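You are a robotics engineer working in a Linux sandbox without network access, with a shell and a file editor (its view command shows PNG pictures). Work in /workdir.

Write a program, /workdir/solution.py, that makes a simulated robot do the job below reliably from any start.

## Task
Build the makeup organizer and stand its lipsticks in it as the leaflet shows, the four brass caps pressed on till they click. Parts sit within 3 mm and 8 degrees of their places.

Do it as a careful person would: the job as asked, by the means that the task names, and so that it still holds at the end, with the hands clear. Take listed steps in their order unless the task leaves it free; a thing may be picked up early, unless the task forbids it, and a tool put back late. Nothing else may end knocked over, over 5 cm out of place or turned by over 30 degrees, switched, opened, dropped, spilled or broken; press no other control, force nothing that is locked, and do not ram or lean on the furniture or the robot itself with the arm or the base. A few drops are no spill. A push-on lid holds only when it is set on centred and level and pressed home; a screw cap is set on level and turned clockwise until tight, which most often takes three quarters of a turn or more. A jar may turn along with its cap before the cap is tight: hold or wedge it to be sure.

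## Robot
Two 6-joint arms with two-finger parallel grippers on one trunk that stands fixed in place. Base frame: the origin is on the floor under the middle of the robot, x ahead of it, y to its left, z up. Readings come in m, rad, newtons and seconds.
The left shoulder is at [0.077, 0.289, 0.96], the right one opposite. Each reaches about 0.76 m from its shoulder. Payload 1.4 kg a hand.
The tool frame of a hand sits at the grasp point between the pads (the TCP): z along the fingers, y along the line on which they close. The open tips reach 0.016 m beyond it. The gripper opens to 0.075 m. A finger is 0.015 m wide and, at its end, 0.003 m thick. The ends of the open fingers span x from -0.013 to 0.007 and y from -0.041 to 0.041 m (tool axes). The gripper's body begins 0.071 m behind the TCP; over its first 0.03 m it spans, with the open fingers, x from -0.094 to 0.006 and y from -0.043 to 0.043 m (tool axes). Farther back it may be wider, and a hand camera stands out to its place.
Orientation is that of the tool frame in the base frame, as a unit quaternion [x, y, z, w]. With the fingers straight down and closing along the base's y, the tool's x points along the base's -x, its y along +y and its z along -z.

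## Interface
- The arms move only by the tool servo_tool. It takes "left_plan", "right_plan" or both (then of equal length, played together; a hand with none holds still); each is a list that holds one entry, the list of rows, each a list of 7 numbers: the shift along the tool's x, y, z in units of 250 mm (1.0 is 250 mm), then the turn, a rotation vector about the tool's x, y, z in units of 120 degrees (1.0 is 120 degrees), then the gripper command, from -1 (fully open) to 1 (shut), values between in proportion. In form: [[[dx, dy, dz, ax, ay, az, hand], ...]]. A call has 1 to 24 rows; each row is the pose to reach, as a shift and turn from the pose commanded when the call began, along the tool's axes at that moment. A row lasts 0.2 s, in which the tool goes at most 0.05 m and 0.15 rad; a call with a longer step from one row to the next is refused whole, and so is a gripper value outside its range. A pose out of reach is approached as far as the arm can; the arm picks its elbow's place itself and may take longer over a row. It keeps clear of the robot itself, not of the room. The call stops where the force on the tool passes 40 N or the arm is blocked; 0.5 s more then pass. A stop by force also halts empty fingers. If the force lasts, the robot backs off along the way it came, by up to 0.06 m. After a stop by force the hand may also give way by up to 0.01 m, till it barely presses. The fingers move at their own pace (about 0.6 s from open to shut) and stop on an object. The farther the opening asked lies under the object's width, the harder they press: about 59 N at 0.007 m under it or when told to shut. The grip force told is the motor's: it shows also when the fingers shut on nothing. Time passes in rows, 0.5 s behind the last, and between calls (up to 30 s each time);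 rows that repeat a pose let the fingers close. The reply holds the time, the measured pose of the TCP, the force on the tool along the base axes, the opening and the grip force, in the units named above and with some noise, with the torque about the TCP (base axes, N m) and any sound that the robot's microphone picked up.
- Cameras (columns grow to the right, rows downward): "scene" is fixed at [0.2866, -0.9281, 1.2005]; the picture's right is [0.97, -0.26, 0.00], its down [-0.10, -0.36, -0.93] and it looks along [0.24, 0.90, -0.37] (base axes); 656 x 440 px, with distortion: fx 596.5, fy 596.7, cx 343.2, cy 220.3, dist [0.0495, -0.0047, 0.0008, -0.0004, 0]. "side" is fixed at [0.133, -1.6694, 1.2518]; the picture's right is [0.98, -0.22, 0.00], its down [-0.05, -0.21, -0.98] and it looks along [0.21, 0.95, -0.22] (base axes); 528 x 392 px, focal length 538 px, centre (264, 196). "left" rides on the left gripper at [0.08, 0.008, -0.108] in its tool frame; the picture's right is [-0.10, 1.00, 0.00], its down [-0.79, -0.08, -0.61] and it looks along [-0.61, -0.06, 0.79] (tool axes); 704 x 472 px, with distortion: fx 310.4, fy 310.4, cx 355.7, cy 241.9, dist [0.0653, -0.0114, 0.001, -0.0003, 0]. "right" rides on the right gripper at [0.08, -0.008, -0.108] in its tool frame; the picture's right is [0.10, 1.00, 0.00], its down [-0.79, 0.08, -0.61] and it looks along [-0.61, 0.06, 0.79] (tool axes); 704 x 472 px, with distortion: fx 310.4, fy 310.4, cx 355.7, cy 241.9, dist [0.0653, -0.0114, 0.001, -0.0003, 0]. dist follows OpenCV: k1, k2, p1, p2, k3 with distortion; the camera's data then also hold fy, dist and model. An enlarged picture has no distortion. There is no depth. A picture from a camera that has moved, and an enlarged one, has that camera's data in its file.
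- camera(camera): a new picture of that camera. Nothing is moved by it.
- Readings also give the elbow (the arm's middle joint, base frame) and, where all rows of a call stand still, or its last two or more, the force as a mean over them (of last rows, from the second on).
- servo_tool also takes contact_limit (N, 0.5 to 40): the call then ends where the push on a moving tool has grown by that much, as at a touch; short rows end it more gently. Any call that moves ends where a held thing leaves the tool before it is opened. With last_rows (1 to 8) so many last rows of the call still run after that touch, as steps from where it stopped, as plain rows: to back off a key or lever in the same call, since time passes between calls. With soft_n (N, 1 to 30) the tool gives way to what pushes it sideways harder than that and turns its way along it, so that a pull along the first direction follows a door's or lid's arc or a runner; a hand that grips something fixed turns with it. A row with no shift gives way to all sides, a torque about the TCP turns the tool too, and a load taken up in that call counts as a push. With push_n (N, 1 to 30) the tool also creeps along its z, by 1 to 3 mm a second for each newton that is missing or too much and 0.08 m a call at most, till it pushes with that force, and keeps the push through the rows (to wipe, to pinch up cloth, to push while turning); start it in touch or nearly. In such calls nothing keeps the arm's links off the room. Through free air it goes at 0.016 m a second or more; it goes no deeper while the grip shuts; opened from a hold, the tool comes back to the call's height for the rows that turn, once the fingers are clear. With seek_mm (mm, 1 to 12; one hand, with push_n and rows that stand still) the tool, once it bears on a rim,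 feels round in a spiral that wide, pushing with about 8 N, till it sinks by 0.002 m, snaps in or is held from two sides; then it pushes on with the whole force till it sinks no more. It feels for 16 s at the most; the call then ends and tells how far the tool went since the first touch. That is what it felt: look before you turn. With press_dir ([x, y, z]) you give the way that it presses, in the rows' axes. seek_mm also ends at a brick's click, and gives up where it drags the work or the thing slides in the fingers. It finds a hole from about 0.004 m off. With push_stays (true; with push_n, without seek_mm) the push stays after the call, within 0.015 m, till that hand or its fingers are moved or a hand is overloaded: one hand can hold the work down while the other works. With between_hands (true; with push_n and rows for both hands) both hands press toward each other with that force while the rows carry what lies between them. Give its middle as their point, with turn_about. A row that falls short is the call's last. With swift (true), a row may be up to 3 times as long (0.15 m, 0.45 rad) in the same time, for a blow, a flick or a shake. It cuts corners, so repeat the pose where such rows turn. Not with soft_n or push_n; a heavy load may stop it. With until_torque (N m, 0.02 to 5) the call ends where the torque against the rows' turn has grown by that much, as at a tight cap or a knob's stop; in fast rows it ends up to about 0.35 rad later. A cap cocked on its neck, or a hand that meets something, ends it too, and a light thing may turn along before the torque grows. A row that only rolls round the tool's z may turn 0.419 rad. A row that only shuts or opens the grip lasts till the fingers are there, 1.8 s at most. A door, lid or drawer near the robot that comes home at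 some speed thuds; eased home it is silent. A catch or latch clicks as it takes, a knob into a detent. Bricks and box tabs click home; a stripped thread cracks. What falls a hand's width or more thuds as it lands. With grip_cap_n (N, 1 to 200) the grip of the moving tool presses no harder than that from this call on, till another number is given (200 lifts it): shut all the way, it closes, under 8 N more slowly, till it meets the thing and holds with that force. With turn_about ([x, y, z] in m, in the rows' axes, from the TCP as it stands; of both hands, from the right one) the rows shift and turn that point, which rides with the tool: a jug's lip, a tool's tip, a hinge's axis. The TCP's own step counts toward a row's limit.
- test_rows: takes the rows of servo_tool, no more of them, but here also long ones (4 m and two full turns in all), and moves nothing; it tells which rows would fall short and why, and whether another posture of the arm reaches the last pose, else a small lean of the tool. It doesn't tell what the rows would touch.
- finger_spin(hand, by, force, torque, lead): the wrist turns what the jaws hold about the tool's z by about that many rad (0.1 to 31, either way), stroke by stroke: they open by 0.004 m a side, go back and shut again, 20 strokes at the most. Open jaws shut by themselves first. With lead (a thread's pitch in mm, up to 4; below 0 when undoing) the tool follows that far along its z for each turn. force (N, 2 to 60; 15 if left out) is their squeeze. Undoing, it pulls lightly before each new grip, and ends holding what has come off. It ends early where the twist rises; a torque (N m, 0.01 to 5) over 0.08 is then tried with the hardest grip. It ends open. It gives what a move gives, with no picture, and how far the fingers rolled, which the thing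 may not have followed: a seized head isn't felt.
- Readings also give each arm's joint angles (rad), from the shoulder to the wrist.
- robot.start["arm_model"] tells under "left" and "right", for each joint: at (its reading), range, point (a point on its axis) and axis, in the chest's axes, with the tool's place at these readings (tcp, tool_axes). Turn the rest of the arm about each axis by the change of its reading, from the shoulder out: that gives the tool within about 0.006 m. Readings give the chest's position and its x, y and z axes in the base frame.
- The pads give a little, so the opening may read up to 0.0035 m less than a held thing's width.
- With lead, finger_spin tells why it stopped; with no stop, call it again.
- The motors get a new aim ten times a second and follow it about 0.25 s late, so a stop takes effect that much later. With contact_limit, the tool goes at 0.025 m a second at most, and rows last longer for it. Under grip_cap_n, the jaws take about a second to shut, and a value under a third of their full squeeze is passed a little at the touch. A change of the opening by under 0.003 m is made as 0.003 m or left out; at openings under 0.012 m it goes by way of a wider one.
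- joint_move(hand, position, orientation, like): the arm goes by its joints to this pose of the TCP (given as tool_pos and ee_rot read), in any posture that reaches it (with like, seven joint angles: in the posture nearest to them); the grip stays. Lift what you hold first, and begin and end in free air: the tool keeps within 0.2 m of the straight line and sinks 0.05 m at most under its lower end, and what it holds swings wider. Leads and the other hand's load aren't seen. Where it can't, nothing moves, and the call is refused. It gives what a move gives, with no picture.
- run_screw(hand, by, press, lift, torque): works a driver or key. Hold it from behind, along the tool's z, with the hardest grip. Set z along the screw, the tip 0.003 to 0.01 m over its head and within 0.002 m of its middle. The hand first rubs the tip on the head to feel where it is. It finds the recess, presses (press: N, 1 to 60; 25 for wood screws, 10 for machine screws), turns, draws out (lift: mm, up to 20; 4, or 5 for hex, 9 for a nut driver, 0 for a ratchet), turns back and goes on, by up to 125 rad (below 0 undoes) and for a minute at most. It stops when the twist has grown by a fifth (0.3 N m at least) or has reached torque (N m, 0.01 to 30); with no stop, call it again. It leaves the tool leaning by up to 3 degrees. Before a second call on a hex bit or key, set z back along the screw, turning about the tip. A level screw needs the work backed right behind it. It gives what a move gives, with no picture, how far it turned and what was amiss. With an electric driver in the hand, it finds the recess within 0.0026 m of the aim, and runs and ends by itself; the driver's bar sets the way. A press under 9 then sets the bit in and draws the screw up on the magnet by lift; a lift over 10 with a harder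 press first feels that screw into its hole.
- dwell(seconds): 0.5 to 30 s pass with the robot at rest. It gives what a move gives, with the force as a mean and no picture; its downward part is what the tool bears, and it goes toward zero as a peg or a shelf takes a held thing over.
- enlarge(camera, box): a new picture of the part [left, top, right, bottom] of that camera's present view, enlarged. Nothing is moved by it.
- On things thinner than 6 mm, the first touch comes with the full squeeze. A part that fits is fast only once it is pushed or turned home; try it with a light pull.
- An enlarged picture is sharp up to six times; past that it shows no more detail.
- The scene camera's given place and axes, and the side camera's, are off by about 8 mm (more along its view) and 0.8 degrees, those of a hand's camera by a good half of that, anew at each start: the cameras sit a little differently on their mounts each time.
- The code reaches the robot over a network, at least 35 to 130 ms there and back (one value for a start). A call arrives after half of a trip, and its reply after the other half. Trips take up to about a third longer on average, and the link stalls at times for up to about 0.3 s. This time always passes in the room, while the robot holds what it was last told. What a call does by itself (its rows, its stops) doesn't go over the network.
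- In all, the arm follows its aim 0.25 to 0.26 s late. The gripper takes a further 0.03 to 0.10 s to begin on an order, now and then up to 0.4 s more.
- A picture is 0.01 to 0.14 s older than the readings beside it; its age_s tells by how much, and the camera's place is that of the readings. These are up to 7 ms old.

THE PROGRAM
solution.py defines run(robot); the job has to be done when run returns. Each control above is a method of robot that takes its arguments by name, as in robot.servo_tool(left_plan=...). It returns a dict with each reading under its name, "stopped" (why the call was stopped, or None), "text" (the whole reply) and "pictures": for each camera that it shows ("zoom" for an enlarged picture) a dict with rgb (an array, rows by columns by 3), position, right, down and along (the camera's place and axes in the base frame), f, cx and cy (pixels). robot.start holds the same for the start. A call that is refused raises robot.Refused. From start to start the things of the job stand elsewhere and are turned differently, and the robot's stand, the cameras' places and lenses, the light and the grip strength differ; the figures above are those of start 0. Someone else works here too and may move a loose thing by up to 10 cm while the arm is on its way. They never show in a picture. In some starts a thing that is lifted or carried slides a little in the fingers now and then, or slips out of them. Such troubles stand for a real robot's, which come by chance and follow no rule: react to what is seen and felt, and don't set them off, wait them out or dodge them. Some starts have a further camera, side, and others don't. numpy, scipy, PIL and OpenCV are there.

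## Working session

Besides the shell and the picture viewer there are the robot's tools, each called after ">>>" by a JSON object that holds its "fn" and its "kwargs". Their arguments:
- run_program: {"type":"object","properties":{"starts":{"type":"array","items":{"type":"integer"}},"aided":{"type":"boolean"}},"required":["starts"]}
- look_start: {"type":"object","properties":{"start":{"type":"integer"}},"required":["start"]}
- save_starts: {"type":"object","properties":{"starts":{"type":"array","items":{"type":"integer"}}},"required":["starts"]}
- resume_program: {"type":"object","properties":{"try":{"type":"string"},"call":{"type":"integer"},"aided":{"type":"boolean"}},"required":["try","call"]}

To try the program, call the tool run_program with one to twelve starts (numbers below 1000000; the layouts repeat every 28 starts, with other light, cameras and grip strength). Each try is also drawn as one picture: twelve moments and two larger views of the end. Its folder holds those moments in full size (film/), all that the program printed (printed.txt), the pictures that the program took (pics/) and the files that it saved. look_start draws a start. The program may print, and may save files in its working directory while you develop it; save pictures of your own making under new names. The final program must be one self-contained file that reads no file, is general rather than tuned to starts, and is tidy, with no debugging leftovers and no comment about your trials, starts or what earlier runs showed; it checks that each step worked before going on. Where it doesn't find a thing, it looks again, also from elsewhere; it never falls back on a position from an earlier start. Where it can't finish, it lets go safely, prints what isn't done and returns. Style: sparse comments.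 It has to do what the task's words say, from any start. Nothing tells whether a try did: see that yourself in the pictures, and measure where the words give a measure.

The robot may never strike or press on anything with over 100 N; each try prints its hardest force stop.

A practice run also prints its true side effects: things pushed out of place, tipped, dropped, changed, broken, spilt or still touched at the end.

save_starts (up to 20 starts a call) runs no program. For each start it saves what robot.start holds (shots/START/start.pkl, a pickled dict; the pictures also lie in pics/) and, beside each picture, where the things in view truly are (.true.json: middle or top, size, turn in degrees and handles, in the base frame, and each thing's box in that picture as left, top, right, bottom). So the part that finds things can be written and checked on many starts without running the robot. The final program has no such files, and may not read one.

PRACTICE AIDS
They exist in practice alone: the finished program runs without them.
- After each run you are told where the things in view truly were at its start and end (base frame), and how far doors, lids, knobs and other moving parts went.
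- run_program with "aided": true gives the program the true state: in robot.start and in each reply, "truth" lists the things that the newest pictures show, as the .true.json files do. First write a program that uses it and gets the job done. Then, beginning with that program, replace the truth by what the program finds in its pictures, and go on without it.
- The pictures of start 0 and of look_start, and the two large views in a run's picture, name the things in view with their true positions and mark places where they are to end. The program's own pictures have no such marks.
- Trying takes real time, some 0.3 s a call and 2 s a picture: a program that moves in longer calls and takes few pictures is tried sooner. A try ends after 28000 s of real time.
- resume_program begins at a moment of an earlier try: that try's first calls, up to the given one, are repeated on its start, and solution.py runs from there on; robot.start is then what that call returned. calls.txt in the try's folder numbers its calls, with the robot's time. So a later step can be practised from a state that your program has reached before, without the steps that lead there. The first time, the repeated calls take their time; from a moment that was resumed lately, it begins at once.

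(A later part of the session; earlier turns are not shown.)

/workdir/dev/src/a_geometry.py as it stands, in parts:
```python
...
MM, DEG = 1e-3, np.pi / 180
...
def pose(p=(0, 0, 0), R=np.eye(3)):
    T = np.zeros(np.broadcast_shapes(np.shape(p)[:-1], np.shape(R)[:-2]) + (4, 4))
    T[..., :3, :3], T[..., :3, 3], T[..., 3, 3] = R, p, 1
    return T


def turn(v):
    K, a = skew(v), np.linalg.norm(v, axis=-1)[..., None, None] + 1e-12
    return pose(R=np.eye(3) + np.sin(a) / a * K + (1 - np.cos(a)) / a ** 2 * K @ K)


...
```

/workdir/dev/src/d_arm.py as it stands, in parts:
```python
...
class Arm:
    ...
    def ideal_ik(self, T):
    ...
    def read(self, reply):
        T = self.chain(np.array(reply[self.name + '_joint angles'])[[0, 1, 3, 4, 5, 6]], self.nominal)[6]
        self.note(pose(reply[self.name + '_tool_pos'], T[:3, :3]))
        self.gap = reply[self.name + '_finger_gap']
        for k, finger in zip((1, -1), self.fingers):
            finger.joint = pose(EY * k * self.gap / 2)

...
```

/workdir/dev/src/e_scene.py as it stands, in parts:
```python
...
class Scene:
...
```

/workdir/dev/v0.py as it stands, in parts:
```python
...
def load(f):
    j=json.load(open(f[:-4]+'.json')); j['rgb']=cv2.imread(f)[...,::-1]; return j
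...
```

```bash
cd /workdir; cat dev/src/d_arm.py dev/src/e_scene.py dev/hook.py; cat /tmp/e.py
```

```text
# ---------------------------------------------------------------- the arms

LOW = np.array([-2.583, -1.536, .035, -1.536, .035, -2.059])
HIGH = np.array([3.019, 2.059, 3.054, 1.536, 3.107, 2.059])
ZERO = np.array([0, 0, 90, 90, 90, 0]) * DEG
UPPER_ARM, FOREARM, FOREARM_BEND = .264, np.hypot(.245, .06), np.arctan2(.06, .245)
STIFFNESS = np.array([80, 80, 80, 10, 10, 10])
FRICTION = np.array([6, 13.5, 10, 7, 9.5, 7.5]) * MM
BACKLASH = np.array([2.1, .6, 0, 0, .7, .6]) * MM
FINGERS_DOWN = np.diag([-1., 1, -1, 1])
OPEN = .075


def tool_pose(p, yaw, tilt):
    """Fingers down, then tilted toward the direction yaw (degrees)."""
    return pose(p) @ spin(np.multiply(yaw, DEG)) @ turn(np.multiply.outer(tilt, -EY * DEG)) @ FINGERS_DOWN


def between(A, B, shares):
    d = twist(inv(A) @ B)
    return A @ pose(np.outer(shares, d[:3])) @ turn(np.outer(shares, d[3:]))


def picture_pose(picture):
    u, _, vt = np.linalg.svd(np.column_stack([picture[k] for k in ('right', 'down', 'along')]))
    return pose(picture['position'], u @ vt)


class Camera(Frame):
    def __init__(self, belief, parent, T, sigma, name, picture):
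        super().__init__(belief, parent, T, sigma)
        self.name, self.plain, self.table_colour = name, View(picture, self), None


class Body(Frame):
    def __init__(self, belief, name, shape, parent=None, T=I4):
        super().__init__(belief, parent, T)
        self.name, self.shape, self.known = name, shape, parent is not None


class Arm:
    """Kinematics with the estimated errors, and moves that allow for the joints' friction and softness."""

    def __init__(self, scene, name):
        self.scene, self.name, self.side = scene, name, 1 if name == 'left' else -1
        belief, start, s = scene.belief, scene.robot.start, self.side
        self.axes = np.array([[0, 0, -s], EY, EY, EY, [s, 0, 0], [0, 0, s]], float)
        self.nominal = np.array([mm(60, 300 * s, 960), mm(20, 0, 0), mm(0, 0, 264), mm(245, 0, 60), mm(0, 0, -74), I4,
                                 mm(-44, 0, -166.3) @ FINGERS_DOWN])
        self.shoulder, self.links = self.nominal[0, :3, 3], []
        for T, axis, shift, lean, offset in zip(self.nominal, [*self.axes, EZ], (12, 3, 4, 4, 3, 3, 4),
                                                (.8, .3, .4, .4, .4, .4, .4), (.8, .8, .8, 2.4, 2.4, 2.4, 0)):
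            self.links.append(Frame(belief, self.links[-1] if self.links else None, T,
                                    [shift] * 3 + list(np.hypot(lean, offset * axis))))
        self.tool = self.links[-1]
        model = start['arm_model'][name]
        chest = pose(start['chest position'], np.transpose(start['chest axes']))
        mount = inv(chest @ pose(model['tcp'], np.transpose(model['tool_axes']))) @ picture_pose(start['pictures'][name])
        self.mount = pose(mount[:3, 3], Rotation.from_matrix(mount[:3, :3]).as_matrix())
        self.camera = Camera(belief, self.tool, self.mount, [5, 5, 9, .6, .6, .6], name, start['pictures'][name])
        self.fingers = [Body(belief, 'finger', FINGERS[k], self.tool) for k in (1, -1)]
        self.reading, self.slack, self.way, self.bias = None, np.zeros(6), np.zeros(6), np.zeros(6)
        self.command, self.lost, self.squeeze, self.opening = None, True, 200, OPEN
        self.held, self.weight, self.sag = None, 0., np.zeros(6)
        self.read(start)

    def chain(self, q, links=None):
        """Poses after each joint, and of the tool."""
        links = [link.local for link in self.links] if links is None else links
        joints, poses = turn((q - ZERO)[..., None] * self.axes), [I4]
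        for j in range(6):
            poses.append(poses[-1] @ links[j] @ joints[..., j, :, :])
        return poses[1:] + [poses[-1] @ links[6]]

    def ideal_ik(self, T):
        x, z = T[..., :3, 0], T[..., :3, 2]
        wrist = T[..., :3, 3] - .1663 * z - .044 * x - self.shoulder
        bearing = np.arctan2(wrist[..., 1], wrist[..., 0])
        out, across = spin(bearing)[..., :3, 0], spin(bearing)[..., :3, 1]
        pitch = np.arctan2((z * out).sum(-1), -z[..., 2])
        u = (wrist * out).sum(-1) - .02 - .074 * np.sin(pitch)
        v = wrist[..., 2] + .074 * np.cos(pitch)
        span = np.hypot(u, v)
        d = span.clip(.05, UPPER_ARM + FOREARM - MM)
        q2 = np.arctan2(u, v) - np.arccos((d * d + UPPER_ARM ** 2 - FOREARM ** 2) / (2 * d * UPPER_ARM))
        q3 = np.arccos((d * d - UPPER_ARM ** 2 - FOREARM ** 2) / (2 * UPPER_ARM * FOREARM)) + FOREARM_BEND
        n = out * np.cos(pitch)[..., None] + EZ * np.sin(pitch)[..., None]
        roll = np.arctan2((np.cross(n, x) * z).sum(-1), -(n * x).sum(-1))
        swing = np.arcsin((z * across).sum(-1).clip(-1, 1))
        q = np.stack([-self.side * bearing, q2, q3, np.pi - pitch - q2 - q3, np.pi / 2 + self.side * swing,
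                      self.side * roll], -1)
        limits = np.minimum(q - LOW, HIGH - q) - [0, .05, .05, .05, .3, .05]
        return q, np.minimum(limits.min(-1), np.minimum(6 * (.509 - span), 3 * (span - .19)))

    def solve(self, T, rounds=4):
        """Joint angles that truly bring the tool to T, and the room left to the limits (negative: out of reach)."""
        q, room = self.ideal_ik(T)
        for _ in range(rounds):
            q, room = self.ideal_ik(self.chain(q, self.nominal)[6] @ inv(self.chain(q)[6]) @ T)
        return q, room

    def read(self, reply):
        T = self.chain(np.array(reply[self.name + '_joint angles'])[[0, 1, 3, 4, 5, 6]], self.nominal)[6]
        self.note(pose(reply[self.name + '_tool_pos'], T[:3, :3]))
        self.gap = reply[self.name + '_finger_gap']
        for k, finger in zip((1, -1), self.fingers):
            finger.joint = pose(EY * k * self.gap / 2)

    def note(self, T):
        reading = self.ideal_ik(T)[0]
        change = reading - (reading if self.reading is None else self.reading)
        self.slack = np.clip(self.slack + change, -BACKLASH, BACKLASH)
        self.reading, self.q = reading, reading - self.slack
        for link, axis, angle, moved in zip(self.links, self.axes, self.q - ZERO, abs(change)):
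            link.joint = turn(axis * angle)
            link.blur(np.r_[0, 0, 0, axis * np.sqrt(.04 ** 2 * moved + .02 ** 2 * min(moved / .01, 1))])
        self.tool.blur(np.repeat([.5, .06], 3) * np.sqrt(np.linalg.norm(change)))

    def hand(self, T, gap):
        return [(FINGERS[k], T @ pose(EY * k * gap / 2)) for k in (1, -1)] + [(PALM, T)]

    def balls(self, q):
        """Spheres (centre, radius) that enclose the arm."""
        P = self.chain(q)
        p = [T[..., :3, 3] for T in P]
        bend = apply(P[2], np.array([.06, 0, .06]))
        spheres = [(p[1] + (p[2] - p[1]) * s, .05) for s in np.linspace(0, 1, 6)]
        spheres += [(bend + (p[3] - bend) * s, .045) for s in np.linspace(0, 1, 6)]
        spheres += [(p[4], .045), (apply(P[3], np.array([.045, 0, -.074])), .042), (apply(P[6], np.array([-.044, 0, -.125])), .04)]
        return np.stack([np.concatenate([c, np.full(c.shape[:-1] + (1,), r)], -1) for c, r in spheres], -2)

    def give(self, q, force, point):
        """How far the joints yield when the tool exerts a force at one of its points."""
        P = self.chain(q)
        at = apply(P[6], point)
        return np.stack([((T[..., :3, :3] @ axis) * np.cross(at - T[..., :3, 3], force)).sum(-1)
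                         for T, axis in zip(P, self.axes)], -1) / STIFFNESS

    def send(self, commands, **options):
        poses, last = [], self.chain(self.command, self.nominal)[6]
        for T in self.chain(commands, self.nominal)[6]:
            d = twist(inv(last) @ T)
            n = int(max(np.linalg.norm(d[:3]) / .049, np.linalg.norm(d[3:]) / .147)) + 1
            poses.extend(between(last, T, np.arange(1, n + 1) / n))
            last = T
        last, self.command = self.chain(self.command, self.nominal)[6], commands[-1]
        for k in range(0, len(poses), 24):
            rows = twist(inv(last) @ np.array(poses[k:k + 24])) / np.repeat([.25, 120 * DEG], 3)
            rows = np.c_[rows, np.full(len(rows), 1 - 2 * self.opening / OPEN)]
            reply = self.scene.call('servo_tool', **{self.name + '_plan': [rows.round(7).tolist()]}, **options)
            last = poses[k:k + 24][-1]
            if reply['stopped']:
                self.command, self.lost = self.reading, True
                raise Trouble(f'the {self.name} arm was stopped: {reply["stopped"]}')
        return reply

    def take_command(self):
        """After a stop the commanded pose is unknown; this sets it anew."""
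        T = self.chain(self.reading + self.sag, self.nominal)[6]
        try:
            self.scene.call('joint_move', hand=self.name, position=T[:3, 3].tolist(),
                            orientation=Rotation.from_matrix(T[:3, :3]).as_quat().tolist())
            self.lost = False
        except self.scene.robot.Refused:
            pass
        self.command, self.bias = self.ideal_ik(T)[0], np.zeros(6)

    def play(self, path, push=None, point=np.zeros(3), rest=2, free=True):
        """Runs through the joint angles, one set a row. In free air the lag that is left is learnt."""
        path = np.array(path)
        sag = np.zeros_like(path)
        if self.held:
            sag += self.give(path, EZ * self.weight, apply(self.held.local, self.held.shape.centre))
        if push is not None:
            sag += self.give(path, push, point)
        q, lag, travel, commands = self.q, self.command - self.q - self.sag, np.zeros(6), []
        for target, yielded in zip(path, sag):
            moves = abs(target - q) > .4 * MM
            way = np.where(moves, np.sign(target - q), self.way)
            travel = travel * (way == self.way) + abs(target - q) * moves
            self.way, q = way, np.where(moves, target, q)
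            lag = np.where(moves, self.bias + way * FRICTION, lag)
            commands.append(q + lag + yielded)
        before, self.sag = self.q, sag[-1]
        reply = self.send(np.array(commands + commands[-1:] * rest))
        self.slack = np.where(travel > 10 * MM, self.way * BACKLASH, self.slack)
        self.q = self.reading - self.slack
        if free:
            seen = self.command - self.q - self.sag - self.way * FRICTION
            moved = (travel > 10 * MM) | ((self.q - before) * self.way > .7 * MM)
            stuck = ~moved & (travel > 0)
            self.bias = np.where(moved, self.bias + .7 * (seen - self.bias), self.bias + stuck * .7 * self.way * np.minimum(travel, 2 * MM))
        return reply

    def glide(self, via, pace=1., **options):
        """Moves through the given joint angles, slowing toward the end."""
        via = np.array([self.q, *via])
        fine = np.vstack([np.linspace(a, b, 8, endpoint=False) for a, b in zip(via, via[1:])] + [via[-1:]])
        T = self.chain(fine)[6]
        d = twist(inv(T[:-1]) @ T[1:])
        rows = np.r_[0, np.cumsum(np.maximum(np.linalg.norm(d[:, :3], axis=1) / .04, np.linalg.norm(d[:, 3:], axis=1) / .125))]
        share = np.linspace(0, 1, int(rows[-1] / pace * 1.15) + 3)[1:]
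        share = np.interp(share, [0, .75, 1], [0, .85, 1])
        return self.play(np.column_stack([np.interp(share * rows[-1], rows, x) for x in fine.T]), **options)

    def line(self, *targets, pace=.4, **options):
        """Moves the tool straight through the targets."""
        corners = [self.tool.pose(), *targets]
        q, room = self.solve(np.concatenate([between(a, b, np.arange(1, 7) / 6) for a, b in zip(corners, corners[1:])]))
        if room.min() < -.035:
            raise Trouble(f'out of the {self.name} arm\'s reach')
        return self.glide(q, pace, **options)

    def grip(self, opening, squeeze=None):
        self.opening = float(np.clip(opening, 0, OPEN))
        options = {} if squeeze in (None, self.squeeze) else {'grip_cap_n': squeeze}
        self.squeeze = squeeze or self.squeeze
        return self.send(self.command[None], **options)


# ---------------------------------------------------------------- the table and what is on it

class Scene:
    def __init__(self, robot):
        self.robot, self.belief = robot, Belief()
        self.arms = []
        self.arms = [Arm(self, name) for name in ('left', 'right')]
        self.fixed = [Camera(self.belief, None, picture_pose(picture), [10, 10, 18, .9, .9, .9], name, picture)
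                      for name, picture in robot.start['pictures'].items() if name in ('scene', 'side')]
        self.bodies = []

    def call(self, name, **arguments):
        reply = getattr(self.robot, name)(**arguments)
        if 'left_tool_pos' in reply:
            for arm in self.arms:
                arm.read(reply)
        return reply

    def shoot(self, camera):
        picture = self.call('camera', camera=camera.name)['pictures'][camera.name]
        for arm in self.arms:
            if arm.camera is camera:
                arm.note(picture_pose(picture) @ inv(arm.mount))
        return View(picture, camera)


# ---- development harness (not part of the final program)
import os as _os, pickle as _pickle, time as _time, zlib as _zlib
np.set_printoptions(precision=2, suppress=True, linewidth=220)
class Recorder:
    def __init__(s, robot):
        s.robot, s.start, s.Refused, s.n = robot, robot.start, robot.Refused, 0
        s.file = open('tape.pkl', 'wb'); s.keep('start', {}, robot.start)
    def keep(s, name, kw, r):
        if isinstance(r, dict):
            r = dict(r); r['pictures'] = {c: {**p, 'rgb': cv2.imencode('.png', p['rgb'], [cv2.IMWRITE_PNG_COMPRESSION, 1])[1]} for c, p in r['pictures'].items()}
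        _pickle.dump((name, kw, r), s.file); s.file.flush()
    def __getattr__(s, name):
        def call(**kw):
            try: r = getattr(s.robot, name)(**kw)
            except s.Refused as e: s.keep(name, kw, str(e)); log('REFUSED', name, e); raise
            s.n += 1; s.keep(name, kw, r)
            if 'truth' in r: s.truth = r['truth']
            return r
        return call
_log = []
def log(*a):
    if not _log: _log.append(open('log.txt', 'w'))
    print(*a, file=_log[0], flush=True)
def run(robot):
    robot=Recorder(robot); S=Scene(robot); data=[]
    for arm in S.arms: arm.take_command()
    for arm in S.arms:
        s=arm.side
        for k,(x,y,z,yaw,tilt) in enumerate([(.33,.14,.98,-10,0),(.50,.14,.98,-15,18),(.50,.46,.98,15,18),(.33,.46,.98,10,0)]):
            q,room=arm.solve(tool_pose([x,y*s,z],yaw*s,tilt))
            arm.opening=OPEN*(k==0); r=arm.glide([q]); log(arm.name,room,(arm.q-q)*1e3,arm.bias*1e3); S.shoot(arm.camera)
    S.shoot(S.fixed[0])
    arm=S.arms[1]; rng=np.random.default_rng(1)
    for k in range(5):
        T=tool_pose([rng.uniform(.45,.6),rng.uniform(-.3,0),.93],rng.uniform(-10,30),rng.uniform(20,40))
        def show(tag,T):
            E=twist(pose(-T[:3,3])@arm.tool.pose()@inv(T)@pose(T[:3,3])); log(tag,E[:3]*1e3,E[3:]/DEG,(arm.q-arm.solve(T)[0])*1e3,arm.bias*1e3)
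        arm.glide([arm.solve(mm(0,0,20)@T)[0]]); show('glide',mm(0,0,20)@T)
        arm.line(T); show('down ',T)
        for i in range(3):
            arm.play([arm.solve(T)[0]]); show('fix  ',T)
        T=mm(0,0,-5)@T; arm.line(T,pace=.05); show('5mm  ',T)
        T=mm(1,-1,0)@T; arm.play([arm.solve(T)[0]]); show('1mm  ',T)
        S.call('dwell',seconds=1); show('dwell',T)
```

View /workdir/start0/pics/000_scene.png

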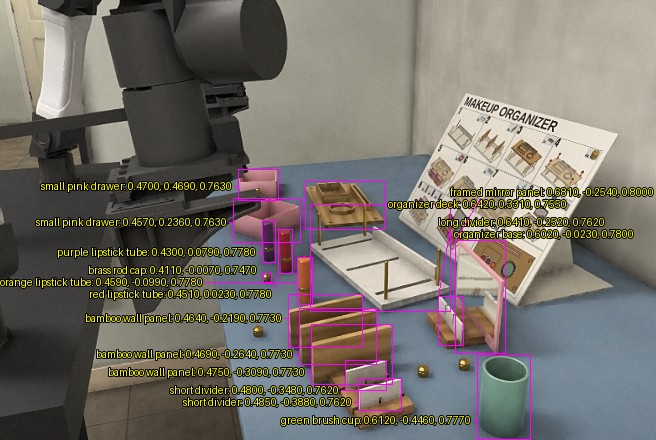

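```bash
cd /workdir; cat dev/truth.py dev/mont.py; ls runs/009_start1 runs/009_start1/pics shots/1 shots/1/pics; python dev/truth.py 2>&1 | head -40; cat runs/009_start1/log.txt | head -30
```

```text
import json,glob,pickle,numpy as np
def things(s):
    d={}
    for f in glob.glob(f'/workdir/shots/{s}/pics/*.true.json'):
        for t in json.load(open(f))['things']:
            d[(t['name'],tuple(t.get('centre',t.get('top',[]))))]=t
    return [d[k] for k in sorted(d)]
if __name__=='__main__':
    for s in range(40):
        T=things(s)
        def g(n): return ' '.join('(%.2f %.2f %d)'%(t['centre'][0],t['centre'][1],t['yaw']) for t in T if n in t['name'])
        def h(n): return ' '.join('(%.2f %.2f)'%(t['centre'][0],t['centre'][1]) for t in T if n in t['name'])
        w=[t for t in T if 'wall' in t['name']]
        print(s,'B',g('base'),'D',g('deck'),'W',np.mean([t['centre'][:2] for t in w],0).round(2),w[0]['yaw'],'M',g('mirror'),'dr',g('drawer'),'cup',h('cup'),'L',h('lip'),'c',h('cap'),set(t['name'] for t in T)-set(t['name'] for t in things(0)) or '',set(t['foot_top_z'][0] for t in T if 'base' in t['name']))
import sys,cv2,numpy as np,os
# mont.py out cols width files...
out,cols,w=sys.argv[1],int(sys.argv[2]),int(sys.argv[3]); fs=sys.argv[4:]
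ims=[]
for f in fs:
    im=cv2.imread(f); h=int(w*472/704)
    im=cv2.resize(im,(w,h),interpolation=cv2.INTER_AREA if im.shape[1]>w else cv2.INTER_CUBIC)
    cv2.putText(im,os.path.basename(f)[:-4],(4,14),0,.5,(0,255,255),1,cv2.LINE_AA); ims.append(im)
while len(ims)%cols: ims.append(ims[0]*0)
cv2.imwrite(out,np.vstack([np.hstack(ims[i:i+cols]) for i in range(0,len(ims),cols)]))
runs/009_start1:
calls.txt
film
film.png
log.txt
pics
printed.txt
solution.py
tape.pkl

runs/009_start1/pics:
000_left.json
000_left.png
000_right.json
000_right.png
000_scene.json
000_scene.png
000_side.json
000_side.png
004_left.json
004_left.png
007_left.json
007_left.png
009_left.json
009_left.png
012_left.json
012_left.png
014_right.json
014_right.png
017_right.json
017_right.png
019_right.json
019_right.png
022_right.json
022_right.png
023_scene.json
023_scene.png

shots/1:
pics
start.pkl

shots/1/pics:
000_left.json
000_left.png
000_left.true.json
000_right.json
000_right.png
000_right.true.json
000_scene.json
000_scene.png
000_scene.true.json
000_side.json
000_side.png
000_side.true.json
0 B (0.60 -0.02 -78) D (0.64 0.33 -94) W [ 0.47 -0.26] -83.0 M (0.68 -0.25 -93) dr (0.46 0.24 124) (0.47 0.47 -10) cup (0.61 -0.45) L (0.46 -0.10) (0.43 0.08) (0.45 0.02) c (0.41 -0.01)  {0.74}
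1 B (0.55 0.17 4) D (0.61 0.42 -89) W [ 0.49 -0.17] -88.0 M (0.64 -0.13 -89) dr (0.42 0.35 -112) (0.44 0.55 116) cup (0.40 -0.37) L (0.47 -0.00) (0.76 -0.16) (0.33 0.18) c (0.55 0.00)  {0.74}
2 B (0.54 0.07 177) D (0.64 0.34 -87) W [ 0.52 -0.09] -91.0 M (0.68 -0.17 -117) dr (0.43 0.41 -57) (0.53 0.59 87) cup (0.51 -0.35) L (0.43 -0.05) (0.37 -0.10) (0.53 0.30) c (0.53 0.19)  {0.74}
3 B (0.61 0.07 91) D (0.66 0.45 -111) W [ 0.53 -0.18] -93.0 M (0.69 -0.21 -96) dr (0.41 0.50 114) (0.43 0.34 -72) cup (0.55 -0.42) L (0.38 0.07) (0.50 -0.08) (0.42 0.01) c (0.43 0.20)  {0.74}
4 B (0.57 -0.04 -179) D (0.65 0.33 -87) W [ 0.47 -0.32] -98.0 M (0.69 -0.29 -85) dr (0.47 0.42 69) (0.48 0.22 -107) cup (0.76 -0.46) L (0.57 0.09) (0.38 -0.41) (0.50 -0.18) c (0.56 -0.23)  {0.74}
5 B (0.60 0.14 -75) D (0.71 0.55 -176) W [ 0.53 -0.14] -80.0 M (0.71 -0.10 -99) dr (0.43 0.54 -134) (0.46 0.40 -99) cup (0.68 -0.26) L (0.47 0.17) (0.47 0.10) (0.40 0.02) c (0.39 -0.23)  {0.74}
6 B (0.64 -0.08 -94) D (0.64 0.31 74) W [ 0.5  -0.31] -72.0 M (0.76 -0.42 -107) dr (0.45 0.25 26) (0.47 -0.02 -116) cup (0.72 -0.54) L (0.75 -0.16) (0.43 -0.15) (0.51 -0.19) c (0.50 -0.52)  {0.74}
7 B (0.56 0.16 -99) D (0.60 0.50 -75) W [ 0.47 -0.1 ] -86.0 M (0.64 -0.11 -94) dr (0.40 0.54 121) (0.42 0.39 4) cup (0.33 -0.04) L (0.43 0.12) (0.31 0.14) (0.38 0.05) c (0.67 -0.03)  {0.74}
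8 B (0.56 -0.05 119) D (0.61 0.26 -91) W [ 0.47 -0.29] -77.0 M (0.63 -0.29 -90) dr (0.40 0.36 15) (0.41 0.21 -112) cup (0.41 -0.50) L (0.38 0.06) (0.38 -0.03) (0.40 -0.11) c (0.37 -0.28)  {0.74}
9 B (0.58 0.03 99) D (0.63 0.36 98) W [ 0.53 -0.25] -99.0 M (0.68 -0.21 -81) dr (0.42 0.25 -93) (0.43 0.41 -82) cup (0.79 -0.25) L (0.40 0.06) (0.40 0.11) (0.40 -0.12) c (0.41 -0.20)  {0.74}
10 B (0.61 -0.04 -102) D (0.62 0.26 -90) W [ 0.48 -0.29] -101.0 M (0.67 -0.32 -72) dr (0.46 0.45 -115) (0.46 0.23 101) cup (0.57 -0.60) L (0.37 -0.02) (0.38 -0.28) (0.47 -0.11) c (0.37 -0.17)  {0.74}
11 B (0.51 0.25 -83) D (0.52 0.56 -89) W [ 0.39 -0.01] -124.0 M (0.55 -0.03 -91) dr (0.33 0.72 154) (0.35 0.46 -76) cup (0.52 -0.19) L (0.27 0.33) (0.36 0.25) (0.31 0.24) c (0.65 0.02)  {0.74}
12 B (0.66 0.11 -95) D (0.79 0.36 -12) W [ 0.5 -0.1] -93.0 M (0.64 -0.15 -101) dr (0.54 0.33 -98) (0.56 0.55 -2) cup (0.73 -0.29) L (0.46 0.02) (0.77 0.03) (0.43 0.13) c (0.49 0.11)  {0.74}
13 B (0.56 0.01 80) D (0.57 0.36 -100) W [ 0.43 -0.31] -79.0 M (0.66 -0.29 -93) dr (0.29 0.09 -100) (0.30 0.36 -175) cup (0.32 -0.38) L (0.34 -0.05) (0.44 0.12) (0.53 -0.21) c (0.25 -0.02)  {0.74}
14 B (0.50 -0.07 -7) D (0.67 0.41 -38) W [ 0.44 -0.29] -97.0 M (0.60 -0.24 -101) dr (0.42 0.23 -73) (0.42 0.41 13) cup (0.69 -0.34) L (0.39 0.06) (0.32 0.16) (0.62 0.10) c (0.54 -0.36)  {0.74}
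15 B (0.60 -0.05 -84) D (0.62 0.29 -95) W [ 0.47 -0.31] -101.0 M (0.65 -0.32 -79) dr (0.42 0.40 -130) (0.42 0.16 -85) cup (0.75 -0.36) L (0.47 -0.05) (0.59 -0.44) (0.45 0.02) c (0.71 -0.20)  {0.74}
16 B (0.58 0.00 -87) D (0.74 0.40 -98) W [ 0.53 -0.26] -87.0 M (0.70 -0.32 -129) dr (0.44 0.23 174) (0.46 0.41 -62) cup (0.39 -0.29) L (0.35 0.27) (0.71 -0.02) (0.48 0.02) c (0.43 -0.07)  {0.74}
17 B (0.56 -0.07 -86) D (0.67 0.39 -85) W [ 0.46 -0.32] -82.0 M (0.67 -0.29 -78) dr (0.40 0.06 4) (0.46 0.28 -91) cup (0.71 -0.43) L (0.43 -0.04) (0.37 -0.37) (0.49 0.18) c (0.66 -0.16)  {0.74}
18 B (0.46 0.00 -95) D (0.63 0.31 174) W [ 0.49 -0.24] -105.0 M (0.62 -0.33 -83) dr (0.38 0.25 -76) (0.41 0.46 85) cup (0.62 -0.47) L (0.31 -0.00) (0.56 -0.10) (0.52 0.20) c (0.41 -0.44)  {0.74}
19 B (0.58 -0.07 -7) D (0.64 0.20 87) W [ 0.54 -0.24] -85.0 M (0.69 -0.26 -68) dr (0.45 0.44 -160) (0.46 0.27 -73) cup (0.38 -0.30) L (0.41 0.00) (0.44 -0.42) (0.44 0.06) c (0.47 -0.37)  {0.74}
20 B (0.63 -0.04 -99) D (0.65 0.32 112) W [ 0.54 -0.35] -95.0 M (0.79 -0.27 -92) dr (0.42 0.35 104) (0.42 0.15 -84) cup (0.42 -0.29) L (0.45 -0.10) (0.47 -0.04) (0.52 0.11) c (0.51 -0.20)  {0.74}
21 B (0.56 -0.11 95) D (0.57 0.22 -90) W [ 0.47 -0.34] -97.0 M (0.72 -0.31 -78) dr (0.38 0.13 -103) (0.40 0.27 -89) cup (0.67 -0.54) L (0.42 -0.22) (0.33 -0.45) (0.41 -0.09) c (0.31 -0.55)  {0.74}
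22 B (0.61 0.03 -87) D (0.73 0.40 -124) W [ 0.52 -0.2 ] -90.0 M (0.70 -0.21 -70) dr (0.40 0.29 -129) (0.50 0.46 47) cup (0.44 -0.36) L (0.64 0.20) (0.37 -0.09) (0.49 0.12) c (0.48 0.04)  {0.74}
23 B (0.60 0.10 2) D (0.61 0.34 -90) W [ 0.51 -0.17] -69.0 M (0.70 -0.16 -68) dr (0.46 0.46 -159) (0.46 0.26 -176) cup (0.46 -0.42) L (0.40 -0.08) (0.37 0.08) (0.78 0.32) c (0.38 0.02)  {0.74}
24 B (0.60 0.02 -175) D (0.63 0.35 -86) W [ 0.54 -0.25] -86.0 M (0.75 -0.20 -101) dr (0.44 0.29 -93) (0.47 0.46 15) cup (0.62 -0.12) L (0.42 0.14) (0.38 -0.29) (0.39 -0.05) c (0.48 0.16)  {0.74}
25 B (0.57 0.03 -87) D (0.74 0.43 155) W [ 0.52 -0.2 ] -90.0 M (0.73 -0.13 -92) dr (0.42 0.30 -72) (0.48 0.50 -167) cup (0.65 -0.45) L (0.44 0.10) (0.38 -0.27) (0.43 -0.06) c (0.40 0.21)  {0.74}
26 B (0.54 0.02 -93) D (0.57 0.35 -90) W [ 0.49 -0.2 ] -84.0 M (0.66 -0.27 -102) dr (0.37 0.34 164) (0.38 0.09 28) cup (0.44 -0.43) L (0.46 0.32) (0.44 0.20) (0.43 0.24) c (0.34 -0.37)  {0.74}
27 B (0.54 -0.09 -80) D (0.65 0.32 -98) W [ 0.47 -0.33] -99.0 M (0.63 -0.35 -119) dr (0.38 0.20 -69) (0.47 0.36 -44) cup (0.34 -0.41) L (0.38 -0.12) (0.38 -0.01) (0.38 0.05) c (0.37 -0.28)  {0.74}
28 B (0.60 -0.02 -78) D (0.64 0.33 -94) W [ 0.47 -0.26] -83.0 M (0.68 -0.25 -93) dr (0.46 0.24 124) (0.47 0.47 -10) cup (0.61 -0.45) L (0.46 -0.10) (0.43 0.08) (0.45 0.02) c (0.41 -0.01)  {0.74}
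29 B (0.55 0.17 4) D (0.61 0.42 -89) W [ 0.49 -0.17] -88.0 M (0.64 -0.13 -89) dr (0.42 0.35 -112) (0.44 0.55 116) cup (0.40 -0.37) L (0.47 -0.00) (0.76 -0.16) (0.33 0.18) c (0.55 0.00)  {0.74}
30 B (0.54 0.07 177) D (0.64 0.34 -87) W [ 0.52 -0.09] -91.0 M (0.68 -0.17 -117) dr (0.43 0.41 -57) (0.53 0.59 87) cup (0.51 -0.35) L (0.43 -0.05) (0.37 -0.10) (0.53 0.30) c (0.53 0.19)  {0.74}
31 B (0.61 0.07 91) D (0.66 0.45 -110) W [ 0.53 -0.18] -93.0 M (0.69 -0.21 -96) dr (0.41 0.50 114) (0.42 0.34 -72) cup (0.55 -0.42) L (0.38 0.07) (0.50 -0.08) (0.42 0.01) c (0.43 0.20)  {0.74}
32 B (0.57 -0.04 -179) D (0.65 0.33 -87) W [ 0.47 -0.32] -98.0 M (0.69 -0.29 -85) dr (0.47 0.42 69) (0.48 0.22 -107) cup (0.76 -0.46) L (0.57 0.09) (0.38 -0.41) (0.50 -0.18) c (0.56 -0.23)  {0.74}
33 B (0.60 0.14 -75) D (0.71 0.55 -176) W [ 0.53 -0.14] -80.0 M (0.71 -0.10 -99) dr (0.43 0.54 -134) (0.46 0.40 -99) cup (0.68 -0.26) L (0.47 0.17) (0.47 0.10) (0.40 0.02) c (0.39 -0.23)  {0.74}
34 B (0.64 -0.08 -94) D (0.64 0.31 74) W [ 0.5  -0.31] -72.0 M (0.76 -0.42 -107) dr (0.45 0.25 26) (0.47 -0.02 -116) cup (0.72 -0.54) L (0.75 -0.16) (0.43 -0.15) (0.51 -0.19) c (0.50 -0.52)  {0.74}
35 B (0.56 0.16 -99) D (0.60 0.50 -75) W [ 0.47 -0.1 ] -86.0 M (0.64 -0.11 -94) dr (0.40 0.54 121) (0.42 0.39 4) cup (0.33 -0.04) L (0.43 0.12) (0.31 0.14) (0.38 0.05) c (0.67 -0.03)  {0.74}
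36 B (0.56 -0.05 119) D (0.61 0.26 -91) W [ 0.47 -0.29] -77.0 M (0.63 -0.29 -90) dr (0.40 0.36 15) (0.41 0.21 -112) cup (0.41 -0.50) L (0.38 0.06) (0.38 -0.03) (0.40 -0.11) c (0.37 -0.28)  {0.74}
37 B (0.58 0.03 99) D (0.63 0.36 98) W [ 0.53 -0.25] -99.0 M (0.68 -0.21 -81) dr (0.42 0.25 -93) (0.43 0.41 -82) cup (0.79 -0.25) L (0.40 0.06) (0.40 0.11) (0.40 -0.12) c (0.41 -0.20)  {0.74}
38 B (0.61 -0.04 -102) D (0.62 0.26 -90) W [ 0.48 -0.29] -101.0 M (0.67 -0.32 -72) dr (0.46 0.45 -115) (0.46 0.23 101) cup (0.57 -0.60) L (0.37 -0.02) (0.38 -0.28) (0.47 -0.11) c (0.37 -0.17)  {0.74}
39 B (0.51 0.25 -83) D (0.52 0.56 -89) W [ 0.39 -0.01] -124.0 M (0.55 -0.03 -91) dr (0.33 0.72 154) (0.35 0.46 -76) cup (0.52 -0.19) L (0.27 0.33) (0.36 0.25) (0.31 0.24) c (0.65 0.02)  {0.74}
left 0.11655540824152082 [-1.37 -0.16  1.57 -2.6  -4.1   5.66] [ 0.96  0.11 -1.1   1.82  2.87 -3.96]
left 0.10422983502611483 [  0.32   3.57  15.11 -10.88   5.04  -4.04] [  0.73  -2.39 -11.67   9.44  -0.66  -1.13]
left 0.10422983502611483 [  2.17  -0.35 -20.02  14.37   0.46  -7.48] [-0.78 -1.99  2.34 -0.62 -0.98  4.1 ]
left 0.11655540824152082 [-1.11 -2.48  7.06  5.43  2.49  0.86] [-0.01 -0.25 -2.61 -4.42 -2.73  3.5 ]
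right 0.11655540824152082 [-1.02  2.82  0.31 -1.33 -8.1   1.02] [ 0.71 -1.98 -0.22  0.93  5.67 -0.71]
right 0.10422983502611483 [ 2.97  0.3  -2.75  2.28  8.24  3.57] [-1.37 -2.18  1.71 -0.66 -0.1  -3.21]
right 0.10422983502611483 [ 0.53  9.08 -6.56  2.26 -1.44 -3.13] [-1.74 -8.74  6.43 -2.31  0.91 -1.02]
right 0.11655540824152082 [ 2.93 -7.68  7.6   0.08  4.5  -1.11] [-3.79 -3.37  1.1  -2.37 -2.25 -0.24]
glide [-0.23 -2.24  1.89] [ 0.23 -0.06 -0.28] [-3.69 -9.99 10.2  -2.38 -1.56  2.53] [-1.2   3.63 -6.04 -0.7  -1.16 -2.01]
down  [ 0.99 -1.08 -0.11] [-0.32 -0.09  0.03] [-1.29  2.29 -2.91  0.61  3.66 -4.89] [-0.3   2.02 -4.   -1.13 -3.98  1.41]
fix   [ 0.17  1.34 -1.59] [ 0.31 -0.04 -0.06] [ 0.84  1.36  4.38 -7.89 -2.4   4.1 ] [-0.89  1.07 -7.06  4.39 -2.3  -1.46]
fix   [ 1.19 -0.52  3.54] [-0.16 -0.22 -0.04] [ -0.76   1.36 -14.83  10.86   3.83  -2.59] [-0.35  0.11  3.32 -3.21 -4.98  0.36]
fix   [-1.03  0.84 -1.89] [0.19 0.27 0.24] [ 0.42 -0.55  6.81 -4.55 -6.62 -0.29] [-0.65  0.5  -1.44 -0.02 -0.35  0.56]
5mm   [ 0.19 -0.17 -3.21] [ 0.05  0.09 -0.07] [-0.92  2.13  8.41 -9.25 -1.3   1.2 ] [-0.01 -1.19 -7.33  6.46  0.56 -0.42]
1mm   [-0.03 -0.74  1.06] [-0.36 -0.04 -0.01] [ 0.59  0.79 -5.56  6.98  5.06 -2.4 ] [-0.42 -2.15 -3.44  1.57 -2.57  1.26]
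dwell [ 0.08 -0.74  1.46] [-0.35 -0.06 -0.01] [ 0.47  0.79 -6.99  7.99  5.06 -2.51] [-0.42 -2.15 -3.44  1.57 -2.57  1.26]
glide [ 0.17  1.33 -0.07] [0.38 0.13 0.07] [ 0.02  2.52 -3.29  1.04 -6.79  2.3 ] [-0.43 -3.91 -1.14  0.85  2.18 -0.35]
down  [-1.36 -1.84  1.06] [-0.37  0.12  0.14] [-1.38 -4.26  0.62  7.78  3.16 -5.93] [ 0.54 -0.93 -1.57 -4.6  -0.04  3.8 ]
fix   [0.86 1.75 0.46] [ 0.48 -0.15  0.07] [ 0.39  0.72 -1.26 -4.37 -6.99  2.73] [ 0.27 -1.43 -0.69 -1.55  4.85  1.89]
fix   [-0.07 -1.03 -0.46] [-0.36  0.03 -0.23] [0.39 0.72 0.06 1.33 7.24 1.21] [ 0.27 -1.94 -0.73 -2.47 -0.21  1.05]
fix   [-0.41  0.67  0.05] [0.12 0.13 0.24] [ 0.39  0.72 -1.7   2.79 -4.06 -2.22] [ 0.27 -2.45 -0.73 -3.4   2.63  2.6 ]
5mm   [-0.25  0.57 -0.06] [ 0.1  -0.12 -0.18] [ 1.3  -2.54  4.72 -4.93  1.04  4.52] [-0.45 -1.08 -4.03  0.05  1.9  -0.8 ]
1mm   [-0.2   0.94 -0.54] [-0.14  0.19  0.13] [ 2.67  3.97 -4.79  4.74  1.46 -0.35] [-2.31 -3.86 -0.68 -3.27  0.88 -0.55]
dwell [ 0.01  0.91 -0.54] [-0.19  0.17  0.23] [ 2.67  4.68 -5.81  5.05  1.46 -2.28] [-2.31 -3.86 -0.68 -3.27  0.88 -0.55]
glide [ 1.45 -0.96  1.06] [ 0.05 -0.3   0.07] [-2.66  1.17 -4.28 -1.56 -2.69 -3.02] [-0.45 -4.68  2.32 -2.17  2.77  1.56]
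down  [-1.7  -1.37 -1.15] [-0.39  0.01 -0.45] [ 0.2  -6.71 14.19 -8.1   9.93  3.84] [-0.59 -3.28 -7.61  3.5  -4.19 -1.13]
fix   [0.09 0.95 1.76] [ 0.18 -0.24  0.3 ] [ 0.47 -3.68 -0.12  0.23 -5.02 -2.61] [-0.59 -0.7  -7.53  3.33 -0.67  0.7 ]
fix   [ 0.77 -0.98  1.68] [-0.07 -0.18 -0.2 ] [-1.44 -0.81 -4.55  1.98  2.04  1.21] [ 0.41 -0.13 -4.4   2.06 -2.1  -0.15]
fix   [ 0.7   0.04 -0.24] [-0.07 -0.02 -0.07] [ 0.72  2.43 -2.59 -0.44  2.04  1.21] [-0.09 -1.83 -2.59  2.37 -3.5  -0.99]
5mm   [-0.68  0.63 -0.68] [0.18 0.01 0.25] [-0.22 -1.76  5.46 -3.09 -4.97 -2.51] [ 0.28 -1.51 -6.41  4.53  0.19  0.77]
```

```bash
cd /workdir; cat > dev/core.py <<'E'
# loads the current sources into one namespace for offline work
import glob, pickle, cv2, numpy as np
def load_src(upto='z'):
    ns = {}
    for f in sorted(glob.glob('/workdir/dev/src/*.py')):
        if f.split('/')[-1][0] <= upto: exec(compile(open(f).read(), f, 'exec'), ns)
    return ns
def tape(run, pictures=True):
    out = []
    with open(f'/workdir/runs/{run}/tape.pkl', 'rb') as f:
        while True:
            try: n, kw, r = pickle.load(f)
            except EOFError: break
            if pictures and isinstance(r, dict):
                for p in r['pictures'].values(): p['rgb'] = cv2.imdecode(p['rgb'], 1)
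            out.append((n, kw, r))
    return out
np.set_printoptions(precision=2, suppress=True, linewidth=220)
E
cat > /tmp/an.py <<'E'
import sys; sys.path.insert(0,'/workdir/dev')
from core import *
globals().update(load_src())
from PIL import Image, ImageDraw
D=[]
for s in (1,4,6,7,11,12,20,21):
    tp=tape(f'009_start{s}')
    class R: start=tp[0][2]
    S=Scene(R); cmd={}
    for n,kw,r in tp[1:]:
        if n=='camera' or not isinstance(r,dict): continue
        before={a.name:a.reading.copy() for a in S.arms}
        for a in S.arms: a.read(r)
        if n=='joint_move':
            cmd[kw['hand']]=pose(kw['position'],Rotation.from_quat(kw['orientation']).as_matrix())
        if n=='servo_tool':
            for a in S.arms:
                if a.name+'_plan' in kw:
                    rows=np.array(kw[a.name+'_plan'][0]); row=rows[-1]; c0=a.ideal_ik(cmd[a.name])[0]
                    path=np.array([a.ideal_ik(cmd[a.name]@pose(x[:3]*.25)@turn(x[3:6]*120*DEG))[0] for x in rows])
                    cmd[a.name]=cmd[a.name]@pose(row[:3]*.25)@turn(row[3:6]*120*DEG)
                    D.append(dict(s=s,arm=a.name,c0=c0,c1=path[-1],q0=before[a.name],q1=a.reading.copy(),path=path,force=r[a.name+'_force'],t=r['time_s'],raw=np.array(r[a.name+'_joint angles'])[[0,1,3,4,5,6]]))
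pickle.dump(D,open('/tmp/D.pkl','wb'))
for d in D[8:43]:
    print(len(d['path']),'dq',((d['q1']-d['q0'])*1e3).round(0),'lag0',((d['c0']-d['q0'])*1e3).round(0),'dc',((d['c1']-d['c0'])*1e3).round(0),'lag1',((d['c1']-d['q1'])*1e3).round(0), 'raw',((d['raw']-d['q1'])*1e3).round(0))
E
python /tmp/an.py; python -c "import matplotlib" 
```

```text
19 dq [1121.  434. -464. -522.  414.  907.] lag0 [ -9. -14.   9.   5.   5.  -7.] dc [1133.  467. -492. -534.  417.  918.] lag1 [  4.  20. -19.  -7.   8.   4.] raw [-0. -2.  4. -2. -0. -0.]
5 dq [  2.   9.  72. -79.   5.  -9.] lag0 [  4.  20. -19.  -7.   8.   4.] dc [  3.   4.  98. -80.   1. -17.] lag1 [ 4. 14.  7. -8.  4. -4.] raw [-1. -2.  4. -3. -0. -1.]
3 dq [ 2. -2.  7. -9. -7. 10.] lag0 [ 4. 14.  7. -8.  4. -4.] dc [  1. -29.   2.  -0. -21.  18.] lag1 [  3. -12.   2.  -0. -10.   4.] raw [ 0.  1. -1.  1.  0.  0.]
3 dq [ -6.   1. -19.  19.   8.  -8.] lag0 [  3. -12.   2.  -0. -10.   4.] dc [-13.  -1. -23.  20.  21. -18.] lag1 [ -4. -14.  -2.   1.   3.  -6.] raw [-1. -2.  4. -2. -1. -1.]
3 dq [  5.  -3.  22. -15. -12.   3.] lag0 [ -4. -14.  -2.   1.   3.  -6.] dc [ 13.  -1.  30. -22. -22.  17.] lag1 [  3. -12.   7.  -6.  -7.   8.] raw [ 1.  0. -3.  3.  0.  0.]
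5 dq [ -6.   4.  21. -24.   7.   1.] lag0 [  3. -12.   7.  -6.  -7.   8.] dc [-12.  28.  14. -16.  24.   0.] lag1 [-4. 11.  0.  2. 10.  6.] raw [ 1.  0.  2. -1.  1.  1.]
3 dq [ -1.  -2. -15.  16.   5.  -7.] lag0 [-4. 11.  0.  2. 10.  6.] dc [ -2. -28. -27.  20.  -0. -18.] lag1 [ -4. -15. -12.   6.   5.  -5.] raw [-1. -0.  1. -1. -0. -1.]
8 dq [-358. -327.  372.   17. -494. -694.] lag0 [ -4. -15. -10.   5.   5.  -5.] dc [-358. -329.  392.   19. -504. -697.] lag1 [ -4. -18.  10.   8.  -5.  -8.] raw [-0.  0.  0. -0. -0. -0.]
5 dq [ -1.   3.  71. -69.  11.  -8.] lag0 [ -4. -18.  10.   8.  -5.  -8.] dc [ -0.  34.  70. -91.  24.  -2.] lag1 [ -3.  13.   8. -14.   8.  -1.] raw [ 1.  0.  1. -1.  0.  1.]
3 dq [  6.   5.  -2. -12. -12.  10.] lag0 [ -3.  13.   8. -14.   8.  -1.] dc [ 13.   3. -20.  -5. -21.  19.] lag1 [  4.  11. -10.  -7.  -2.   8.] raw [ 0.  0.  1. -1.  0.  0.]
3 dq [-1. -1.  1.  6. 16. -3.] lag0 [  4.  11. -10.  -7.  -2.   8.] dc [ -0. -28.  21.  17.  24. -17.] lag1 [  5. -15.   9.   4.   6.  -6.] raw [ 1.  0.  1. -1.  0.  1.]
3 dq [  1.   0.  -2.   1. -13.  -3.] lag0 [  5. -15.   9.   4.   6.  -6.] dc [ -0.  -1.  -0. -15. -24.  -1.] lag1 [  4. -16.  11. -12.  -5.  -4.] raw [ 0. -0.  3. -3.  0.  0.]
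6 dq [  1.  -1.  22. -26.   7.   8.] lag0 [  4. -16.  11. -12.  -5.  -4.] dc [ -0.  29.  16. -20.  22.  16.] lag1 [ 3. 14.  5. -5. 10.  5.] raw [-1.  1. -4.  2. -0. -1.]
3 dq [ -6.  10. -14.  11.  -2.  -9.] lag0 [ 3. 14.  5. -5. 10.  5.] dc [-16.   4. -27.  19. -21. -21.] lag1 [-7.  8. -9.  2. -8. -7.] raw [-0.  0. -0.  0. -0. -0.]
7 dq [-293.   30. -137.   80. -127. -204.] lag0 [-7.  7. -8.  2. -8. -5.] dc [-289.   31. -135.   83. -124. -203.] lag1 [-4.  8. -6.  5. -5. -4.] raw [-1. -1.  1. -1. -0. -0.]
5 dq [  7.  -0.  86. -82.  14.   8.] lag0 [-4.  8. -6.  5. -5. -4.] dc [ 14.   7.  91. -89.  21.  17.] lag1 [ 3. 15. -2. -1.  2.  5.] raw [-1.  1. -3.  3. -0. -1.]
3 dq [  0.   3. -14.   8. -16.  -8.] lag0 [ 3. 15. -2. -1.  2.  5.] dc [ -0.   1. -30.  20. -26. -18.] lag1 [  3.  13. -17.  10.  -8.  -5.] raw [ 0. -1. -1.  1.  0.  0.]
3 dq [-6.  3. -4.  2.  8.  5.] lag0 [  3.  13. -17.  10.  -8.  -5.] dc [-12.   3.   0.  -0.  23.  17.] lag1 [ -3.  13. -13.   9.   6.   6.] raw [ 1.  1. -0. -0.  1.  1.]
3 dq [ 6.  3.  2. -2. -1. -1.] lag0 [ -3.  13. -13.   9.   6.   6.] dc [ 13.   1.  23. -15. -20. -16.] lag1 [  4.  10.   8.  -4. -13.  -9.] raw [-0. -2.  2.  0. -0. -0.]
6 dq [ -5.  -3.  24. -21.  -7.  -4.] lag0 [  4.  10.   8.  -4. -13.  -9.] dc [-12.   1.  18. -18.  -1.  -1.] lag1 [-3. 14.  2. -2. -7. -5.] raw [ 0.  1. -5.  4.  0.  0.]
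3 dq [ -2.   7. -14.  10.   5.   4.] lag0 [-3. 14.  2. -2. -7. -5.] dc [ -2.   4. -30.  19.  21.  15.] lag1 [ -4.  12. -14.   7.   9.   5.] raw [ 0.  0. -1.  1.  0.  0.]
10 dq [ 560.  147. -346.  241.  421.  762.] lag0 [ -3.  11. -14.   7.   9.   6.] dc [ 567.  148. -341.  243.  421.  765.] lag1 [ 4. 12. -9.  8.  9.  9.] raw [-0.  0. -1.  0. -0. -0.]
5 dq [  1.   3.  88. -77.   4.   4.] lag0 [ 4. 12. -9.  8.  9.  9.] dc [  0.   0. 104. -94.   0.   2.] lag1 [ 3. 10.  8. -9.  5.  7.] raw [ 1. -1.  3. -3.  0.  1.]
3 dq [ -5.  -1.  -5.  -1. -12.  -2.] lag0 [ 3. 10.  8. -9.  5.  7.] dc [-13. -29. -21.  -2. -22. -16.] lag1 [ -4. -18.  -9. -10.  -6.  -6.] raw [-0. -1.  3. -2. -0. -0.]
3 dq [-0. -2.  9. -9. 12. -0.] lag0 [ -4. -18.  -9. -10.  -6.  -6.] dc [ 0. -1. 22. -1. 23.  0.] lag1 [ -4. -17.   4.  -2.   6.  -6.] raw [ 0. -1.  1.  1.  0.  0.]
3 dq [ -0.  -2. -17.  20. -11.   7.] lag0 [ -4. -17.   4.  -2.   6.  -6.] dc [ -0.  -0. -25.  19. -22.  15.] lag1 [ -4. -16.  -4.  -2.  -5.   2.] raw [ 0. -1.  1. -0.  0.  0.]
8 dq [  6.   5.  31. -33.  11.  -7.] lag0 [ -4. -16.  -4.  -2.  -5.   2.] dc [ 12.  29.  46. -42.  23. -19.] lag1 [  2.   8.  11. -11.   6.  -9.] raw [ 1. -1.  3. -2.  0.  1.]
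3 dq [ -7.  -3.   4.  -4. -14.  -7.] lag0 [  2.   8.  11. -11.   6.  -9.] dc [-16.   0. -24.  15. -23.  -2.] lag1 [ -6.  10. -17.   8.  -3.  -4.] raw [ 1.  2. -3.  1.  0.  1.]
7 dq [-223. -259.  275.   19.  -79. -120.] lag0 [ -6.  10. -15.   7.  -3.  -2.] dc [-221. -291.  303.   18.  -83. -123.] lag1 [ -4. -22.  13.   6.  -7.  -6.] raw [-0. -2.  1.  0. -0. -0.]
5 dq [  6.  -0.  76. -77.  -6.  -0.] lag0 [ -4. -22.  13.   6.  -7.  -6.] dc [ 13.  33.  69. -89.  -1.  -0.] lag1 [ 3. 11.  6. -6. -3. -6.] raw [-1.  2. -4.  2. -1. -1.]
3 dq [ -0.   4. -10.   8.  13.  -2.] lag0 [ 3. 11.  6. -6. -3. -6.] dc [ -0.   1. -24.  16.  22.   0.] lag1 [ 3.  8. -8.  2.  6. -4.] raw [ 1. -0.  1. -1.  0.  1.]
3 dq [  1.   0.   5. -10. -10.   8.] lag0 [ 3.  8. -8.  2.  6. -4.] dc [ -0.   1.  23. -18. -25.  17.] lag1 [ 2.  9.  9. -5. -9.  5.] raw [-0. -1.  1. -0. -0. -0.]
3 dq [ -6.   0.  -2.   4.  -7. -10.] lag0 [ 2.  9.  9. -5. -9.  5.] dc [-13.   1. -21.  18.  -0. -18.] lag1 [ -4.  10. -10.   8.  -2.  -3.] raw [ 1. -1.  2. -1.  0.  1.]
7 dq [  5.   3.  21. -19.  17.  11.] lag0 [ -4.  10. -10.   8.  -2.  -3.] dc [ 13.   4.  36. -32.  24.  18.] lag1 [ 3. 11.  5. -5.  6.  4.] raw [-1.  1.  0. -1. -1. -1.]
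3 dq [ -7.   8. -15.  10. -14.  -8.] lag0 [ 3. 11.  5. -5.  6.  4.] dc [-15.   4. -27.  15. -26. -22.] lag1 [-5.  7. -6.  1. -6. -9.] raw [ 0.  1. -1.  1.  0.  0.]Traceback (most recent call last):
  File "<string>", line 1, in <module>
    import matplotlib
ModuleNotFoundError: No module named 'matplotlib'
```

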